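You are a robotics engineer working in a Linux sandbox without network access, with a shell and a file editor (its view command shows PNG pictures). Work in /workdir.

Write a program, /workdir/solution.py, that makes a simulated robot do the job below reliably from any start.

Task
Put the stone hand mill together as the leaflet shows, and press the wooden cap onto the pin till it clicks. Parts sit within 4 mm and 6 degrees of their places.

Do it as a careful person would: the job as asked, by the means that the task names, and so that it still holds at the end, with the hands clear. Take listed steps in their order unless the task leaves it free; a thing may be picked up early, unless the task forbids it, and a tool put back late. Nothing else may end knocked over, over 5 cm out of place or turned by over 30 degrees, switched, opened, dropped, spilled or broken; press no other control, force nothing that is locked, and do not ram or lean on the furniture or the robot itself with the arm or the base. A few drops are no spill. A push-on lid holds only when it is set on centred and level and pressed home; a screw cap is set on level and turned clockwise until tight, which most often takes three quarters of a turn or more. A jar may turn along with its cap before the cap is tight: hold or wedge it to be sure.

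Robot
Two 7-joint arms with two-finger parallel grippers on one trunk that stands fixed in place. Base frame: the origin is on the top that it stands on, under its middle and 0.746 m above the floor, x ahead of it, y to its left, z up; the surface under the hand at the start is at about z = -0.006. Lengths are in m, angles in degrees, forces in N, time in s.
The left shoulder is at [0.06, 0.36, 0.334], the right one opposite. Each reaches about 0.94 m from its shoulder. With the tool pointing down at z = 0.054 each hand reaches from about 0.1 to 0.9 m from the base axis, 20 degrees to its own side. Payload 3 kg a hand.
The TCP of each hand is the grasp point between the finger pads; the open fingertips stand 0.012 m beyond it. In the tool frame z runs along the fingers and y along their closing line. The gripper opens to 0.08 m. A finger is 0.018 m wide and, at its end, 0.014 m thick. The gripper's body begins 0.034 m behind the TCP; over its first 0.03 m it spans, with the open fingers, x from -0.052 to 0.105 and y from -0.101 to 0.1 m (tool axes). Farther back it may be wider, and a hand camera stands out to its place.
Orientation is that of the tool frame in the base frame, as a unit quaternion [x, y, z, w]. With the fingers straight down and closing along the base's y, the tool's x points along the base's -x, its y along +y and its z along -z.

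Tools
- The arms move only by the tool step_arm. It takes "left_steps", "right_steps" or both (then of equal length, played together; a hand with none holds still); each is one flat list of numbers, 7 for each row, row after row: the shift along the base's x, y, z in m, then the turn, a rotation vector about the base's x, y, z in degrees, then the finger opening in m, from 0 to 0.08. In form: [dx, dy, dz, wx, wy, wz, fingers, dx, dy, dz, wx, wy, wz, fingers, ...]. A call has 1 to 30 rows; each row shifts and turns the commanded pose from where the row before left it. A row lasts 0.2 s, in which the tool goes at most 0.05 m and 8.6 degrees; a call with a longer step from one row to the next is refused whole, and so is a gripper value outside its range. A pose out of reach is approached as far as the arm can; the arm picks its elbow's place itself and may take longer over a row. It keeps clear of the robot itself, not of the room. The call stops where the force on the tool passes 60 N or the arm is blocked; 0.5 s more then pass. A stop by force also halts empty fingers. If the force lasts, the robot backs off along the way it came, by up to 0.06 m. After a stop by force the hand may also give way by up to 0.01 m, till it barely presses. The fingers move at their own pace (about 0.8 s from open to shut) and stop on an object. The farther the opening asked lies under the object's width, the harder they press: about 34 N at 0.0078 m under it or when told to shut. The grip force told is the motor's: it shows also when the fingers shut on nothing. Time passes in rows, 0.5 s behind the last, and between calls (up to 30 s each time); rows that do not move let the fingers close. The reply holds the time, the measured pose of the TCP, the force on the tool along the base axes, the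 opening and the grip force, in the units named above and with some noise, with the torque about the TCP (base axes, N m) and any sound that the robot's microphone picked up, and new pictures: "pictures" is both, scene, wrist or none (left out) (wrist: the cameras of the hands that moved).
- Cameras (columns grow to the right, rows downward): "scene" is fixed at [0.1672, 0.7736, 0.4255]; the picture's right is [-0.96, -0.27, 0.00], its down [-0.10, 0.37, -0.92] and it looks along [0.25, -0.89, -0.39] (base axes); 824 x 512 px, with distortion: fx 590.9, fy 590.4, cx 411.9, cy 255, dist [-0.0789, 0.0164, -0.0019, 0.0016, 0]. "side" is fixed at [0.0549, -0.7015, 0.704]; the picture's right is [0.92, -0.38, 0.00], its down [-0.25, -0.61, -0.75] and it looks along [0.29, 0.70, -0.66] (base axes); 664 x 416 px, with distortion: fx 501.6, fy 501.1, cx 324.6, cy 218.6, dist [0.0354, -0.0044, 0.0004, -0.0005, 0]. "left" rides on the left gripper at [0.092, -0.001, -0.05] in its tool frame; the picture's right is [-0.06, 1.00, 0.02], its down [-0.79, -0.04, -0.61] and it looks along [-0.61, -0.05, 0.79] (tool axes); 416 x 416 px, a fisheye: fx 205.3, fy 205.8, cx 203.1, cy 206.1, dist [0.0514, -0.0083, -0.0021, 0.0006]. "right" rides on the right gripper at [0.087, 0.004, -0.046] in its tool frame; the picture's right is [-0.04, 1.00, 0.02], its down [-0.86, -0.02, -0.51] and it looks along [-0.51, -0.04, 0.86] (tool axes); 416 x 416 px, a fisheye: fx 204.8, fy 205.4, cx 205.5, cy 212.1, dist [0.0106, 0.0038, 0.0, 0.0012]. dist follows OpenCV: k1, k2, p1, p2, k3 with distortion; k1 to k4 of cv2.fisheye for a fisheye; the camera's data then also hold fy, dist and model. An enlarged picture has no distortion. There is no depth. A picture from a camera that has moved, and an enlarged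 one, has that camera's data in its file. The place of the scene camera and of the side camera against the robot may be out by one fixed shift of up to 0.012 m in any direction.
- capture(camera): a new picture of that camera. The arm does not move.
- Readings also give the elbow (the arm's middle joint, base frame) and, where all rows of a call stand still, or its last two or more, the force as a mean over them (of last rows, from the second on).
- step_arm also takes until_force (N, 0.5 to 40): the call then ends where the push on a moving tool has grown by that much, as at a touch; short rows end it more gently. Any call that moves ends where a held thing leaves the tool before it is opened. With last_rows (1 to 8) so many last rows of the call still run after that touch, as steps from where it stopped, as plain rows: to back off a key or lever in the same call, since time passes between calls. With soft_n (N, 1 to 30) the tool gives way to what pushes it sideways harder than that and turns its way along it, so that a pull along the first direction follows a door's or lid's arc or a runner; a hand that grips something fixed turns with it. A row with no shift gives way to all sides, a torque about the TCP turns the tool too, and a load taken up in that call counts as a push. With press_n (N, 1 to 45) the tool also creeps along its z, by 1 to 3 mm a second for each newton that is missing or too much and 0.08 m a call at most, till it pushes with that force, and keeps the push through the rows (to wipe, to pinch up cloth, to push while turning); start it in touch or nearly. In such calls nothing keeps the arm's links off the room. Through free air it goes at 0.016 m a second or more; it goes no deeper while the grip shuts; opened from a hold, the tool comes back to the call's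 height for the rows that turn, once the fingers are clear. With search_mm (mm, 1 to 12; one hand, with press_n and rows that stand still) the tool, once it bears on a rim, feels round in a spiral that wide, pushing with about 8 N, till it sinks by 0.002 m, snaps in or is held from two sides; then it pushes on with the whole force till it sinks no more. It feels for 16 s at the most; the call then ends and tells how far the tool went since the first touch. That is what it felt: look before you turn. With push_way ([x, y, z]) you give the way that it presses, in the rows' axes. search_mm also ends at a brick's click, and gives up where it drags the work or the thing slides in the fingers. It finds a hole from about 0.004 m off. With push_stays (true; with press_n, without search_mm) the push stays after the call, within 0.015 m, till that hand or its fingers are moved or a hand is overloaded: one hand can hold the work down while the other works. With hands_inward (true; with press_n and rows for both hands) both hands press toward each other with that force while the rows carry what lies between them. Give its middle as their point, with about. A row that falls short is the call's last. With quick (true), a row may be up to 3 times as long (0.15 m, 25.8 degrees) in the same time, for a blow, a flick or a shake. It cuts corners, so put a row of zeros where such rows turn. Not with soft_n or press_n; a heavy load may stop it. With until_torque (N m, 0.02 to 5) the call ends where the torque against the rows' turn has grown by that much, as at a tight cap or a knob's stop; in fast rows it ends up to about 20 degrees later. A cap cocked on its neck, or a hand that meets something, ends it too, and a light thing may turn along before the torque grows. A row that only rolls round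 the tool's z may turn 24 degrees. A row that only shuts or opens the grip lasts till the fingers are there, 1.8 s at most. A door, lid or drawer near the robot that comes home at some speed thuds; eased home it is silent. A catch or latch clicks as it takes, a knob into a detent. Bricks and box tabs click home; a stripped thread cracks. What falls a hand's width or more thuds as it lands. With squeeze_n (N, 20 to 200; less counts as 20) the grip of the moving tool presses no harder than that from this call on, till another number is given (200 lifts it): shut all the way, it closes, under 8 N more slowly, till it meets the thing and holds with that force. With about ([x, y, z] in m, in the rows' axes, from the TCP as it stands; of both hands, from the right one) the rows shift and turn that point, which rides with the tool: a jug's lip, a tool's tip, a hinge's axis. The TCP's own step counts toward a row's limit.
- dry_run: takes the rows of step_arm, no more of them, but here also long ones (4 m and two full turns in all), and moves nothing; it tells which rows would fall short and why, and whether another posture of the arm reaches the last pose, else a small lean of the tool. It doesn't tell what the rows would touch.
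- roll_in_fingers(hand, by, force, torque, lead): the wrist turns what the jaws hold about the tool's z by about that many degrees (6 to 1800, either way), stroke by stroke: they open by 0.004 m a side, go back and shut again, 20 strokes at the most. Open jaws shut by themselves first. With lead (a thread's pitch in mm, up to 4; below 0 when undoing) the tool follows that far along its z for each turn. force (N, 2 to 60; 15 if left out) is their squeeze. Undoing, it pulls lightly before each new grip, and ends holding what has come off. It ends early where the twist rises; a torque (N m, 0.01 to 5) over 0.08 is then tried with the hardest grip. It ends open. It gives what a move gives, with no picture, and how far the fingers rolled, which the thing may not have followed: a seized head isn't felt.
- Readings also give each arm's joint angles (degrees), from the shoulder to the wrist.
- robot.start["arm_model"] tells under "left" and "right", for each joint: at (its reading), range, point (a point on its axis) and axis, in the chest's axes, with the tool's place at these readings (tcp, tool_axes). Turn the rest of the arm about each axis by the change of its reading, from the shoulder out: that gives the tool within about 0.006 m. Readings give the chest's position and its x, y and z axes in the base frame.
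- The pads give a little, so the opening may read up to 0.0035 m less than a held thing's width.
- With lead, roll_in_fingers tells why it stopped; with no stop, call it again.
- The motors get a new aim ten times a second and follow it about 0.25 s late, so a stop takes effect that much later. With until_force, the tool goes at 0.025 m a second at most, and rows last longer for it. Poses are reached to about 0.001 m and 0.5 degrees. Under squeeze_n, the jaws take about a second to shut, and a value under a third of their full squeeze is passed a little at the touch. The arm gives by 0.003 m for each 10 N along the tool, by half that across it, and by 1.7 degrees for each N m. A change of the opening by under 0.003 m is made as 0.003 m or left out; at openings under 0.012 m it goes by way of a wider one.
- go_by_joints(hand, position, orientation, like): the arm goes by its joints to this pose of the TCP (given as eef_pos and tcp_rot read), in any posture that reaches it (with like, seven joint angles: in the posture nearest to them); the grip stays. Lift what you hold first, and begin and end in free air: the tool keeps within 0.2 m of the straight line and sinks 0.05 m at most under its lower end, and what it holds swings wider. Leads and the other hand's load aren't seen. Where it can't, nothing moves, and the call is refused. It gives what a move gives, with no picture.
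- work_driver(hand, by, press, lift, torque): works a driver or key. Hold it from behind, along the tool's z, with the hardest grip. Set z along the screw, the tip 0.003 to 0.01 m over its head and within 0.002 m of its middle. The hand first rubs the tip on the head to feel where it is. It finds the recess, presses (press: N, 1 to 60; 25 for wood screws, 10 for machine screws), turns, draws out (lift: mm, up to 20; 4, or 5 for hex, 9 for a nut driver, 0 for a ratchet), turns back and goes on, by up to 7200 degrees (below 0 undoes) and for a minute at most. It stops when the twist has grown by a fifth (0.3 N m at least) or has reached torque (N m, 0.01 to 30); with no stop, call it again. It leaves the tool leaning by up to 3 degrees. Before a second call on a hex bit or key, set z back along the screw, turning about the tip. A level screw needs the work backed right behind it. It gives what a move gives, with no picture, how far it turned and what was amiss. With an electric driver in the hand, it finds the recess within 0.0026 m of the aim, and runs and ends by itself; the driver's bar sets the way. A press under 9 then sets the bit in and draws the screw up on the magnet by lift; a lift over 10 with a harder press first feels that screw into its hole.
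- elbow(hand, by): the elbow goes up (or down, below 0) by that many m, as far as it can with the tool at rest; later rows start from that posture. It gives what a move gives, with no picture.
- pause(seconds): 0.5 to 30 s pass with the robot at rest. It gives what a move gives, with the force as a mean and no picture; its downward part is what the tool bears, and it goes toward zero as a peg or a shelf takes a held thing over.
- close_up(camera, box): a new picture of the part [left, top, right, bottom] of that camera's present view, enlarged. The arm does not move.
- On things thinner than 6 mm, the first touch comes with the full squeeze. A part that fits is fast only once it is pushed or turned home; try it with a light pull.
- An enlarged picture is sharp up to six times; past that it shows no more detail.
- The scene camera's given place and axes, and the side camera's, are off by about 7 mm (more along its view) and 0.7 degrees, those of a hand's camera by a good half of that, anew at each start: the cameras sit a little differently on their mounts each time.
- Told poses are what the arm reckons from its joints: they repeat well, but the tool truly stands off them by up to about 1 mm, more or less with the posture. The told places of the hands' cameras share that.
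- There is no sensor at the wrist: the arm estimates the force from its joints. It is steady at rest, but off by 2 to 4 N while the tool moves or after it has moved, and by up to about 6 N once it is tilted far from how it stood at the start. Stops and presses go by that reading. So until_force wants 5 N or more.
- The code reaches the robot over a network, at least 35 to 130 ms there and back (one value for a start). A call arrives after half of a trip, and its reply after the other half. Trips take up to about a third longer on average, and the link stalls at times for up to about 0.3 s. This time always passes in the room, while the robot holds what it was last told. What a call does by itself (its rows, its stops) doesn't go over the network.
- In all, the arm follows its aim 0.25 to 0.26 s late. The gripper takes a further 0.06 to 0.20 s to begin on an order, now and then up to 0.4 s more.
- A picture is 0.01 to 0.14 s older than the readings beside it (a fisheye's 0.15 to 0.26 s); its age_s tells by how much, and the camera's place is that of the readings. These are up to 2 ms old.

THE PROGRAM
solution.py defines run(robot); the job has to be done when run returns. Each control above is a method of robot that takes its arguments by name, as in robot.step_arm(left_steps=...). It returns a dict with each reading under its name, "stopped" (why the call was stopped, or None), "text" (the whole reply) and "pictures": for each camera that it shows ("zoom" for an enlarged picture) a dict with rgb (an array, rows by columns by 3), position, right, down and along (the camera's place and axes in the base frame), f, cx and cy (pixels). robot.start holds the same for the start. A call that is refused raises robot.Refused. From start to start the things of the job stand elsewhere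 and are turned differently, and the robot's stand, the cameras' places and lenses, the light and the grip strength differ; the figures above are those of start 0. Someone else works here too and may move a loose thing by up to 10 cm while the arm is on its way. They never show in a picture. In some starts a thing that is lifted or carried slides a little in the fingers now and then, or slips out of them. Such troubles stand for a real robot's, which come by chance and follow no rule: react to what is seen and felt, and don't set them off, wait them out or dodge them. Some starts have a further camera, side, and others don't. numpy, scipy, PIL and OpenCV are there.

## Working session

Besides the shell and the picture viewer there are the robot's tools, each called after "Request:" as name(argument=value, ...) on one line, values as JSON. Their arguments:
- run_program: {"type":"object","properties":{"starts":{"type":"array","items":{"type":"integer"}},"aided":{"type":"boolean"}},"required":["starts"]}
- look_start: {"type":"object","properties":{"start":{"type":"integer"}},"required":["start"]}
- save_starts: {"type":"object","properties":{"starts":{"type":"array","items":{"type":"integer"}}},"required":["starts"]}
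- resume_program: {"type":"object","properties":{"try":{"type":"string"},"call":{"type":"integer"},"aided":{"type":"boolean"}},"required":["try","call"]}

Start 0 reads:
clock: 0.0
left_eef_pos: [0.5315, 0.1521, 0.3081]
left_tcp_rot: [0.0, 1.0, 0.0, 0.0]
left_wrist_force: [0.0, 0.0, 0.0]
left_moment: [0.0, 0.0, 0.0]
left_finger_gap: 0.08
left_gripper_force: 0.0
left_joint angles: [18.9, -4.0, 4.8, 127.0, 0.4, 57.0, 23.5]
left_elbow: [0.1151, 0.334, 0.6549]
right_eef_pos: [0.4709, -0.3115, 0.3321]
right_tcp_rot: [0.0, 1.0, 0.0, 0.0]
right_wrist_force: [0.0, 0.0, 0.0]
right_moment: [0.0, 0.0, 0.0]
right_finger_gap: 0.08
right_gripper_force: 0.1
right_joint angles: [2.5, -23.2, 3.9, 142.7, 1.7, 60.5, 5.3]
right_elbow: [0.011, -0.3571, 0.657]
chest position: [0.0001, 0.0, 0.3338]
chest axes: [[1.0, 0.0001, 0.0], [-0.0001, 1.0, 0.0], [0.0, 0.0, 1.0]]
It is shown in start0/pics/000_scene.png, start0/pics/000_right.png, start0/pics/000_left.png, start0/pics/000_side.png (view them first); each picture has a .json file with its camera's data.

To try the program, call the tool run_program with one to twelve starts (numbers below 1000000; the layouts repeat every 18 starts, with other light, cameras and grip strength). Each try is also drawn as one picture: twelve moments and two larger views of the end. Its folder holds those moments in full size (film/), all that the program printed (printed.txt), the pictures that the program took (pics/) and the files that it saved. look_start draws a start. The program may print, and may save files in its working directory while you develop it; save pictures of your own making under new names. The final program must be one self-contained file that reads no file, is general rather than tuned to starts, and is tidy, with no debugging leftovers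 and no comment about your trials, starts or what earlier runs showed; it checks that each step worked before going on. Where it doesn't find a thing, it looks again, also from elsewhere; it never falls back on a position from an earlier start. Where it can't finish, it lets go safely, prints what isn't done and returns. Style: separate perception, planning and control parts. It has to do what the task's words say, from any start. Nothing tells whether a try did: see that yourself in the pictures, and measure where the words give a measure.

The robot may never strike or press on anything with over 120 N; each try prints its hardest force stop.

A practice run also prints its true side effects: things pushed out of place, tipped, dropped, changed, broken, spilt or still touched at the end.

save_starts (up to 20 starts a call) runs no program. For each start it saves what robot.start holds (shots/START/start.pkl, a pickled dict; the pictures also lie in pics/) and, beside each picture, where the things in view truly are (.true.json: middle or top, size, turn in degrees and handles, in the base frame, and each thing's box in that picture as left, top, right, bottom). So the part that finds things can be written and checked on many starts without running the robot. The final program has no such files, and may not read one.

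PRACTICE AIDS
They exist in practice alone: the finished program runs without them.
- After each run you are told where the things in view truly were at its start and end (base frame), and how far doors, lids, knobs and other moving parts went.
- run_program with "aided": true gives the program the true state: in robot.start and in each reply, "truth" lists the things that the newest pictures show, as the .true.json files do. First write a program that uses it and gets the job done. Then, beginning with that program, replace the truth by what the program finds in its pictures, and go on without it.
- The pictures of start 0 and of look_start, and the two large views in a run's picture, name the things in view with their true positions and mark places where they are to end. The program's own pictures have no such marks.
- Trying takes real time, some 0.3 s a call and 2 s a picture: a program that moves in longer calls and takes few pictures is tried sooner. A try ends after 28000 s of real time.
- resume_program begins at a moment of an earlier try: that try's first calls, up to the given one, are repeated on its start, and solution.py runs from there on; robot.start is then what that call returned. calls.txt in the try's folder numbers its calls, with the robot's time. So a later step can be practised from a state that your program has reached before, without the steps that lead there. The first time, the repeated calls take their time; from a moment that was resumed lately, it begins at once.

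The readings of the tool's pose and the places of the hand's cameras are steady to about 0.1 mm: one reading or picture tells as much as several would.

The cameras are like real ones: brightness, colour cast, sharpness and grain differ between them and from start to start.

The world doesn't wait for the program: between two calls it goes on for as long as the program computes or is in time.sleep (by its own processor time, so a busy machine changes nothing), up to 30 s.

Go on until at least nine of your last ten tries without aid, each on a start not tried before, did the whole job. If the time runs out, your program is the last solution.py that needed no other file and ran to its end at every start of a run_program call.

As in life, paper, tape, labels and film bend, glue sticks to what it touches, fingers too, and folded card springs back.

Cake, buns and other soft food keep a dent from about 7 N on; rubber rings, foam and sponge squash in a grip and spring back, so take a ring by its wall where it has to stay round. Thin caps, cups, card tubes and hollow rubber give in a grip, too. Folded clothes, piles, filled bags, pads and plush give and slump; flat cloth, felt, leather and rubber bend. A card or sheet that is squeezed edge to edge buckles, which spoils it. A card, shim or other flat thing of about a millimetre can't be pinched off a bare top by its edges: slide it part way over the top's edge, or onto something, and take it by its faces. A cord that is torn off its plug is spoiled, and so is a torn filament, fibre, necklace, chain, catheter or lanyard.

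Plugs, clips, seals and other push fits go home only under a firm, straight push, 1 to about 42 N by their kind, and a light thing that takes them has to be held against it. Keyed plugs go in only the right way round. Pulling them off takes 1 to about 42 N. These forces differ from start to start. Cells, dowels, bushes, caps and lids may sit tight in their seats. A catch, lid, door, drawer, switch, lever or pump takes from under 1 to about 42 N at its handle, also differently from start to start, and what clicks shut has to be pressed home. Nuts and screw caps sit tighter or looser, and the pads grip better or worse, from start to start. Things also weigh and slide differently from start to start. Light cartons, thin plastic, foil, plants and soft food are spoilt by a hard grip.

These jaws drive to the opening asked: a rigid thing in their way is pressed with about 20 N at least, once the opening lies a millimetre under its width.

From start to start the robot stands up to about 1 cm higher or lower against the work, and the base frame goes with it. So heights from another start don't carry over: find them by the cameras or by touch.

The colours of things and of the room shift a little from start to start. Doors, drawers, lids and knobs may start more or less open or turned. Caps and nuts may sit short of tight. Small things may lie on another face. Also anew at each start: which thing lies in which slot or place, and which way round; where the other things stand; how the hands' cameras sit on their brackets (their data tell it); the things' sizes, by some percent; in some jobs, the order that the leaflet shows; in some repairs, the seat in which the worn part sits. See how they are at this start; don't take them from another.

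```bash
cd /workdir; ls -laR . | head -50; cat start0/pics/*.json; nproc; python3 -c "import cv2, scipy, numpy; print(cv2.__version__, scipy.__version__, numpy.__version__)"
```

```text
.:
total 16
drwxr-xr-x  4 agent agent 4096 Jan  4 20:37 .
drwxr-xr-x 22 root  root  4096 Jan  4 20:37 ..
drwxr-xr-x  2 agent agent 4096 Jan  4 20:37 pics
drwxr-xr-x  3 agent agent 4096 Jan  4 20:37 start0

./pics:
total 8
drwxr-xr-x 2 agent agent 4096 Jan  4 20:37 .
drwxr-xr-x 4 agent agent 4096 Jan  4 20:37 ..

./start0:
total 12
drwxr-xr-x 3 agent agent 4096 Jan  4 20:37 .
drwxr-xr-x 4 agent agent 4096 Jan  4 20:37 ..
drwxr-xr-x 2 agent agent 4096 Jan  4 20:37 pics

./start0/pics:
total 1384
drwxr-xr-x 2 agent agent   4096 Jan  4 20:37 .
drwxr-xr-x 3 agent agent   4096 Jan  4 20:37 ..
-rw-r--r-- 1 agent agent    274 Jan  1  1970 000_left.json
-rw-r--r-- 1 agent agent 252601 Jan  1  1970 000_left.png
-rw-r--r-- 1 agent agent    268 Jan  1  1970 000_right.json
-rw-r--r-- 1 agent agent 234959 Jan  1  1970 000_right.png
-rw-r--r-- 1 agent agent    278 Jan  1  1970 000_scene.json
-rw-r--r-- 1 agent agent 522860 Jan  1  1970 000_scene.png
-rw-r--r-- 1 agent agent    276 Jan  1  1970 000_side.json
-rw-r--r-- 1 agent agent 376687 Jan  1  1970 000_side.png
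{"position": [0.4404, 0.1493, 0.3583], "right": [0.0581, 0.9981, -0.0184], "down": [0.7895, -0.0347, 0.6127], "along": [0.611, -0.05, -0.7901], "f": 205.3, "cx": 203.1, "cy": 206.1, "fy": 205.8, "dist": [0.0514, -0.0083, -0.0021, 0.0006], "model": "fisheye", "age_s": 0.173}{"position": [0.384, -0.3075, 0.3789], "right": [0.0389, 0.999, -0.0234], "down": [0.859, -0.0214, 0.5116], "along": [0.5106, -0.04, -0.8589], "f": 204.8, "cx": 205.5, "cy": 212.1, "fy": 205.4, "dist": [0.0106, 0.0038, 0.0, 0.0012], "model": "fisheye", "age_s": 0.222}{"position": [0.1672, 0.7736, 0.4255], "right": [-0.9634, -0.2679, 0.0], "down": [-0.1032, 0.3711, -0.9228], "along": [0.2472, -0.8891, -0.3852], "f": 590.9, "cx": 411.9, "cy": 255.0, "fy": 590.4, "dist": [-0.0789, 0.0164, -0.0019, 0.0016, 0], "model": "radial", "age_s": 0.078}{"position": [0.0549, -0.7015, 0.704], "right": [0.9242, -0.3818, 0.0], "down": [-0.2508, -0.6071, -0.754], "along": [0.2879, 0.6969, -0.6569], "f": 501.6, "cx": 324.6, "cy": 218.6, "fy": 501.1, "dist": [0.0354, -0.0044, 0.0004, -0.0005, 0], "model": "radial", "age_s": 0.119}2
4.12.0 1.16.1 2.3.5
```

View /workdir/start0/pics/000_scene.png

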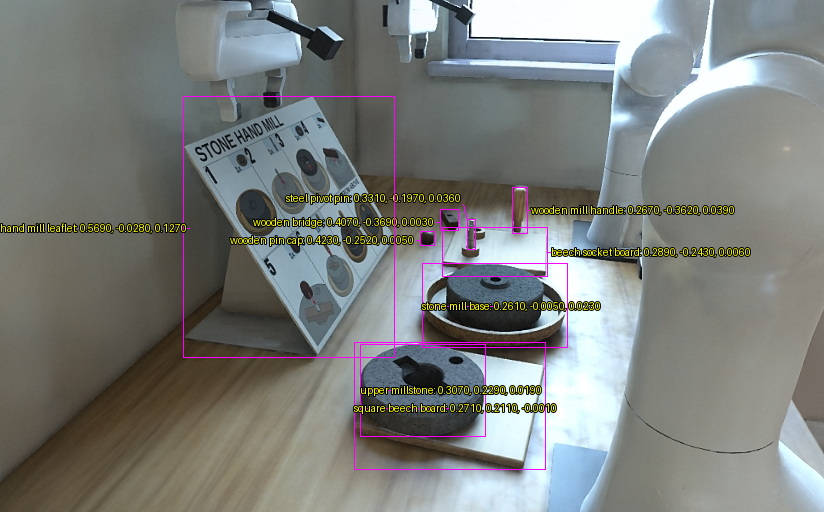

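View /workdir/start0/pics/000_right.png

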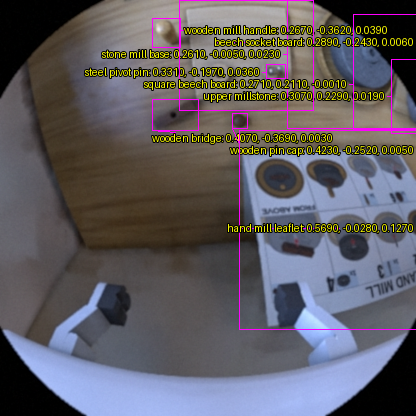

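View /workdir/start0/pics/000_left.png

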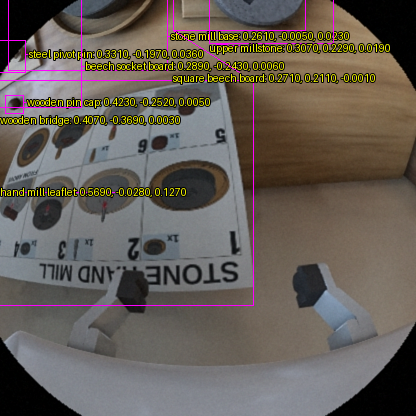

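View /workdir/start0/pics/000_side.png

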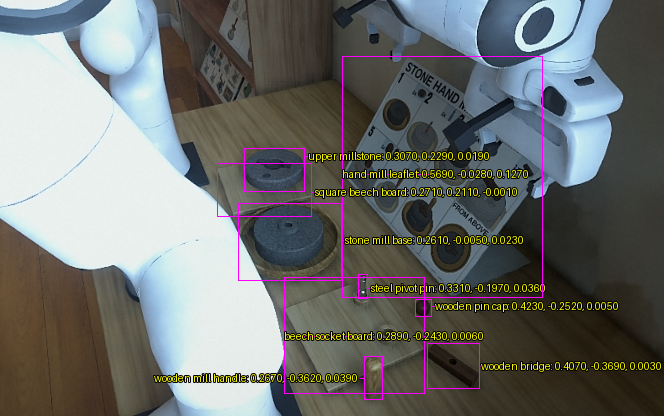

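Request:
save_starts(starts=[0,1,2,3,4,5,6,7,8,9,10,11,12,13,14,15,16,17])

```text
shots/0: start.pkl, pics/000_scene.true.json, pics/000_right.true.json, pics/000_left.true.json, pics/000_side.true.json
shots/1: start.pkl, pics/000_scene.true.json, pics/000_right.true.json, pics/000_left.true.json, pics/000_side.true.json
shots/2: start.pkl, pics/000_scene.true.json, pics/000_right.true.json, pics/000_left.true.json, pics/000_side.true.json
shots/3: start.pkl, pics/000_scene.true.json, pics/000_right.true.json, pics/000_left.true.json, pics/000_side.true.json
shots/4: start.pkl, pics/000_scene.true.json, pics/000_right.true.json, pics/000_left.true.json, pics/000_side.true.json
shots/5: start.pkl, pics/000_scene.true.json, pics/000_right.true.json, pics/000_left.true.json, pics/000_side.true.json
shots/6: start.pkl, pics/000_scene.true.json, pics/000_right.true.json, pics/000_left.true.json, pics/000_side.true.json
shots/7: start.pkl, pics/000_scene.true.json, pics/000_right.true.json, pics/000_left.true.json, pics/000_side.true.json
shots/8: start.pkl, pics/000_scene.true.json, pics/000_right.true.json, pics/000_left.true.json, pics/000_side.true.json
shots/9: start.pkl, pics/000_scene.true.json, pics/000_right.true.json, pics/000_left.true.json, pics/000_side.true.json
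shots/10: start.pkl, pics/000_scene.true.json, pics/000_right.true.json, pics/000_left.true.json, pics/000_side.true.json
shots/11: start.pkl, pics/000_scene.true.json, pics/000_right.true.json, pics/000_left.true.json, pics/000_side.true.json
shots/12: start.pkl, pics/000_scene.true.json, pics/000_right.true.json, pics/000_left.true.json, pics/000_side.true.json
shots/13: start.pkl, pics/000_scene.true.json, pics/000_right.true.json, pics/000_left.true.json, pics/000_side.true.json
shots/14: start.pkl, pics/000_scene.true.json, pics/000_right.true.json, pics/000_left.true.json, pics/000_side.true.json
shots/15: start.pkl, pics/000_scene.true.json, pics/000_right.true.json, pics/000_left.true.json, pics/000_side.true.json
shots/16: start.pkl, pics/000_scene.true.json, pics/000_right.true.json, pics/000_left.true.json, pics/000_side.true.json
shots/17: start.pkl, pics/000_scene.true.json, pics/000_right.true.json, pics/000_left.true.json, pics/000_side.true.json
```

```bash
cd /workdir; ls shots/0 shots/0/pics; cat shots/0/pics/000_scene.true.json; echo; python3 -c "
import pickle
s=pickle.load(open('shots/0/start.pkl','rb'))
for k,v in s.items():
    if k=='pictures':
        for c,p in v.items(): print(c,{a:(b if a!='rgb' else b.shape) for a,b in p.items()})
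    else: print(k,repr(v))
"
```

```text
shots/0:
pics
start.pkl

shots/0/pics:
000_left.json
000_left.png
000_left.true.json
000_right.json
000_right.png
000_right.true.json
000_scene.json
000_scene.png
000_scene.true.json
000_side.json
000_side.png
000_side.true.json
{"time_s": 0.0, "things": [{"name": "stone mill base", "centre": [0.261, -0.005, 0.023], "size": [0.206, 0.206, 0.057], "yaw": -85.0, "tilt": 0, "foot_top_z": [-0.006, 0.051], "box": [422, 263, 567, 347]}, {"name": "steel pivot pin", "centre": [0.331, -0.197, 0.036], "size": [0.014, 0.014, 0.064], "yaw": 139.0, "tilt": 0, "foot_top_z": [0.004, 0.068], "box": [467, 219, 475, 249]}, {"name": "upper millstone", "centre": [0.307, 0.229, 0.019], "size": [0.136, 0.136, 0.029], "yaw": 143.0, "tilt": 0, "foot_top_z": [0.005, 0.034], "box": [360, 344, 485, 436]}, {"name": "wooden bridge", "centre": [0.407, -0.369, 0.003], "size": [0.082, 0.02, 0.018], "yaw": -65.0, "tilt": 0, "foot_top_z": [-0.006, 0.012], "box": [440, 209, 458, 230]}, {"name": "wooden mill handle", "centre": [0.267, -0.362, 0.039], "size": [0.026, 0.026, 0.09], "yaw": 145.0, "tilt": 0, "foot_top_z": [-0.006, 0.085], "box": [512, 187, 527, 233]}, {"name": "wooden pin cap", "centre": [0.423, -0.252, 0.005], "size": [0.026, 0.026, 0.022], "yaw": -35.0, "tilt": 0, "foot_top_z": [-0.006, 0.016], "box": [420, 231, 434, 245]}, {"name": "hand mill leaflet", "centre": [0.569, -0.028, 0.127], "size": [0.42, 0.193, 0.265], "yaw": -86.0, "tilt": 0, "foot_top_z": [-0.006, 0.26], "box": [183, 96, 394, 357]}, {"name": "beech socket board", "centre": [0.289, -0.243, 0.006], "size": [0.177, 0.177, 0.024], "yaw": -87.0, "tilt": 0, "foot_top_z": [-0.006, 0.018], "box": [442, 227, 547, 276]}, {"name": "square beech board", "centre": [0.271, 0.211, -0.001], "size": [0.179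, 0.179, 0.01], "yaw": -92.0, "tilt": 0, "foot_top_z": [-0.006, 0.005], "box": [354, 342, 545, 469]}]}
stopped None
text 'clock: 0.0\nleft_eef_pos: [0.5315, 0.1521, 0.3081]\nleft_tcp_rot: [0.0, 1.0, 0.0, 0.0]\nleft_wrist_force: [0.0, 0.0, 0.0]\nleft_moment: [0.0, 0.0, 0.0]\nleft_finger_gap: 0.08\nleft_gripper_force: 0.0\nleft_joint angles: [18.9, -4.0, 4.8, 127.0, 0.4, 57.0, 23.5]\nleft_elbow: [0.1151, 0.334, 0.6549]\nright_eef_pos: [0.4709, -0.3115, 0.3321]\nright_tcp_rot: [0.0, 1.0, 0.0, 0.0]\nright_wrist_force: [0.0, 0.0, 0.0]\nright_moment: [0.0, 0.0, 0.0]\nright_finger_gap: 0.08\nright_gripper_force: 0.1\nright_joint angles: [2.5, -23.2, 3.9, 142.7, 1.7, 60.5, 5.3]\nright_elbow: [0.011, -0.3571, 0.657]\nchest position: [0.0001, 0.0, 0.3338]\nchest axes: [[1.0, 0.0001, 0.0], [-0.0001, 1.0, 0.0], [0.0, 0.0, 1.0]]'
clock 0.0
left_eef_pos [0.5315, 0.1521, 0.3081]
left_tcp_rot [0.0, 1.0, 0.0, 0.0]
left_wrist_force [0.0, 0.0, 0.0]
left_moment [0.0, 0.0, 0.0]
left_finger_gap 0.08
left_gripper_force 0.0
left_joint angles [18.9, -4.0, 4.8, 127.0, 0.4, 57.0, 23.5]
left_elbow [0.1151, 0.334, 0.6549]
right_eef_pos [0.4709, -0.3115, 0.3321]
right_tcp_rot [0.0, 1.0, 0.0, 0.0]
right_wrist_force [0.0, 0.0, 0.0]
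right_moment [0.0, 0.0, 0.0]
right_finger_gap 0.08
right_gripper_force 0.1
right_joint angles [2.5, -23.2, 3.9, 142.7, 1.7, 60.5, 5.3]
right_elbow [0.011, -0.3571, 0.657]
chest position [0.0001, 0.0, 0.3338]
chest axes [[1.0, 0.0001, 0.0], [-0.0001, 1.0, 0.0], [0.0, 0.0, 1.0]]
scene {'position': array([0.1672, 0.7736, 0.4255]), 'right': array([-0.9634, -0.2679,  0.    ]), 'down': array([-0.1032,  0.3711, -0.9228]), 'along': array([ 0.2472, -0.8891, -0.3852]), 'f': 590.9, 'cx': 411.9, 'cy': 255.0, 'fy': 590.4, 'dist': array([-0.0789,  0.0164, -0.0019,  0.0016,  0.    ]), 'model': 'radial', 'age_s': 0.078, 'rgb': (512, 824, 3)}
right {'position': array([ 0.384 , -0.3075,  0.3789]), 'right': array([ 0.0389,  0.999 , -0.0234]), 'down': array([ 0.859 , -0.0214,  0.5116]), 'along': array([ 0.5106, -0.04  , -0.8589]), 'f': 204.8, 'cx': 205.5, 'cy': 212.1, 'fy': 205.4, 'dist': array([0.0106, 0.0038, 0.    , 0.0012]), 'model': 'fisheye', 'age_s': 0.222, 'rgb': (416, 416, 3)}
left {'position': array([0.4404, 0.1493, 0.3583]), 'right': array([ 0.0581,  0.9981, -0.0184]), 'down': array([ 0.7895, -0.0347,  0.6127]), 'along': array([ 0.611 , -0.05  , -0.7901]), 'f': 205.3, 'cx': 203.1, 'cy': 206.1, 'fy': 205.8, 'dist': array([ 0.0514, -0.0083, -0.0021,  0.0006]), 'model': 'fisheye', 'age_s': 0.173, 'rgb': (416, 416, 3)}
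side {'position': array([ 0.0549, -0.7015,  0.704 ]), 'right': array([ 0.9242, -0.3818,  0.    ]), 'down': array([-0.2508, -0.6071, -0.754 ]), 'along': array([ 0.2879,  0.6969, -0.6569]), 'f': 501.6, 'cx': 324.6, 'cy': 218.6, 'fy': 501.1, 'dist': array([ 0.0354, -0.0044,  0.0004, -0.0005,  0.    ]), 'model': 'radial', 'age_s': 0.119, 'rgb': (416, 664, 3)}
arm_model {'left': {'at': [18.93, -3.98, 4.81, 126.97, 0.38, 56.99, 23.54], 'range': [[-164.0, 164.0], [-99.0, 99.0], [-164.0, 164.0], [6.0, 174.0], [-164.0, 164.0], [-33.0, 179.0], [-209.0, 119.0]], 'point': [[0.06, 0.36, 0.0], [0.06, 0.36, 0.0], [0.0392, 0.3671, 0.3153], [0.1146, 0.334, 0.321], [0.4509, 0.1871, 0.181], [0.4509, 0.1871, 0.181], [0.5316, 0.152, 0.0741]], 'axis': [[0.0, 0.0, -1.0], [0.3244, 0.9459, 0.0], [0.0657, -0.0225, -0.9976], [0.4023, 0.9155, 0.0058], [-0.7691, 0.3345, 0.5446], [0.399, 0.9169, 0.0002], [-0.0003, -0.0001, 1.0]], 'slides': [False, False, False, False, False, False, False], 'tcp': [0.5316, 0.152, -0.0259], 'tool_axes': [[-1.0, -0.0004, -0.0003], [-0.0004, 1.0, 0.0001], [0.0003, 0.0001, -1.0]]}, 'right': {'at': [2.55, -23.25, 3.92, 142.75, 1.75, 60.5, 5.28], 'range': [[-164.0, 164.0], [-99.0, 99.0], [-164.0, 164.0], [6.0, 174.0], [-164.0, 164.0], [-33.0, 179.0], [-209.0, 119.0]], 'point': [[0.06, -0.36, 0.0], [0.06, -0.36, 0.0], [-0.0646, -0.3655, 0.2904], [0.0107, -0.3565, 0.3229], [0.3836, -0.3195, 0.2053], [0.3836, -0.3195, 0.2053], [0.4712, -0.3115, 0.0982]], 'axis': [[0.0, 0.0, 1.0], [-0.0444, 0.999, 0.0], [-0.3943, -0.0175, 0.9188], [-0.1071, 0.9939, -0.027], [0.8664, 0.08, -0.493], [-0.0922, 0.9957, -0.0005], [-0.0006, -0.0005, -1.0]], 'slides': [False, False, False, False, False, False, False], 'tcp': [0.4711, -0.3115, -0.0018], 'tool_axes': [[-1.0, -0.0002, 0.0006], [-0.0002,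 1.0, -0.0005], [-0.0006, -0.0005, -1.0]]}}
```

```bash
cd /workdir; mkdir -p tmp; python3 -c "
import pickle, numpy as np
from PIL import Image
for part in range(3):
    ims=[]
    for i in range(part*6,part*6+6):
        s=pickle.load(open(f'shots/{i}/start.pkl','rb'))
        p=s['pictures']['scene']; print(i,p['rgb'].shape,p['position'],p['along'],p['f'], {k:v['rgb'].shape for k,v in s['pictures'].items()})
        ims.append(np.array(Image.fromarray(p['rgb']).resize((824,512))))
    Image.fromarray(np.vstack([np.hstack(ims[i:i+2]) for i in (0,2,4)])).save(f'tmp/sc{part}.png')
"
```

```text
0 (512, 824, 3) [0.1672 0.7736 0.4255] [ 0.2472 -0.8891 -0.3852] 590.9 {'scene': (512, 824, 3), 'right': (416, 416, 3), 'left': (416, 416, 3), 'side': (416, 664, 3)}
1 (512, 824, 3) [0.2369 0.9477 0.349 ] [ 0.137  -0.9566 -0.257 ] 668.6 {'scene': (512, 824, 3), 'right': (416, 416, 3), 'left': (416, 416, 3), 'side': (416, 664, 3)}
2 (512, 824, 3) [0.1492 0.9545 0.3265] [ 0.1626 -0.9544 -0.2505] 649.0 {'scene': (512, 824, 3), 'right': (416, 416, 3), 'left': (416, 416, 3), 'side': (416, 664, 3)}
3 (512, 824, 3) [-0.0998  1.1149  0.4405] [ 0.3716 -0.8938 -0.2512] 662.0 {'scene': (512, 824, 3), 'right': (416, 416, 3), 'left': (416, 416, 3), 'side': (416, 664, 3)}
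4 (512, 824, 3) [0.0391 0.7913 0.6692] [ 0.3629 -0.6854 -0.6313] 511.7 {'scene': (512, 824, 3), 'right': (416, 416, 3), 'left': (416, 416, 3), 'side': (416, 664, 3)}
5 (512, 824, 3) [-0.0932  0.0071  0.8712] [ 0.4005  0.0422 -0.9153] 413.1 {'scene': (512, 824, 3), 'right': (416, 416, 3), 'left': (416, 416, 3), 'side': (416, 664, 3)}
6 (512, 824, 3) [0.2844 0.7914 0.4038] [ 0.1424 -0.9214 -0.3616] 597.8 {'scene': (512, 824, 3), 'right': (416, 416, 3), 'left': (416, 416, 3), 'side': (416, 664, 3)}
7 (512, 824, 3) [0.1374 0.8717 0.5013] [ 0.3073 -0.8308 -0.4641] 537.3 {'scene': (512, 824, 3), 'right': (416, 416, 3), 'left': (416, 416, 3), 'side': (416, 664, 3)}
8 (512, 824, 3) [0.2561 1.0632 0.513 ] [ 0.0879 -0.9379 -0.3355] 662.0 {'scene': (512, 824, 3), 'right': (416, 416, 3), 'left': (416, 416, 3), 'side': (416, 664, 3)}
9 (512, 824, 3) [0.2411 0.7784 0.4727] [ 0.1196 -0.8832 -0.4535] 556.2 {'scene': (512, 824, 3), 'right': (416, 416, 3), 'left': (416, 416, 3), 'side': (416, 664, 3)}
10 (512, 824, 3) [0.2568 0.763  0.3429] [ 0.1466 -0.957  -0.2504] 649.0 {'scene': (512, 824, 3), 'right': (416, 416, 3), 'left': (416, 416, 3), 'side': (416, 664, 3)}
11 (512, 824, 3) [0.2405 1.1215 0.6277] [ 0.1084 -0.8999 -0.4225] 649.0 {'scene': (512, 824, 3), 'right': (416, 416, 3), 'left': (416, 416, 3), 'side': (416, 664, 3)}
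12 (512, 824, 3) [0.3111 0.8193 0.4925] [ 0.0385 -0.8902 -0.4539] 568.0 {'scene': (512, 824, 3), 'right': (416, 416, 3), 'left': (416, 416, 3), 'side': (416, 664, 3)}
13 (512, 824, 3) [0.1929 0.8044 0.4346] [ 0.1801 -0.9043 -0.387 ] 626.7 {'scene': (512, 824, 3), 'right': (416, 416, 3), 'left': (416, 416, 3), 'side': (416, 664, 3)}
14 (512, 824, 3) [0.2775 0.9103 0.3555] [ 0.0737 -0.9631 -0.2588] 662.0 {'scene': (512, 824, 3), 'right': (416, 416, 3), 'left': (416, 416, 3), 'side': (416, 664, 3)}
15 (512, 824, 3) [-0.0941  0.0153  0.8715] [ 0.3964  0.0915 -0.9135] 346.7 {'scene': (512, 824, 3), 'right': (416, 416, 3), 'left': (416, 416, 3), 'side': (416, 664, 3)}
16 (512, 824, 3) [0.3054 0.8771 0.3852] [ 0.0806 -0.9457 -0.3148] 654.4 {'scene': (512, 824, 3), 'right': (416, 416, 3), 'left': (416, 416, 3), 'side': (416, 664, 3)}
17 (512, 824, 3) [0.419  0.5521 0.3746] [-0.1778 -0.9379 -0.2978] 634.6 {'scene': (512, 824, 3), 'right': (416, 416, 3), 'left': (416, 416, 3), 'side': (416, 664, 3)}
```

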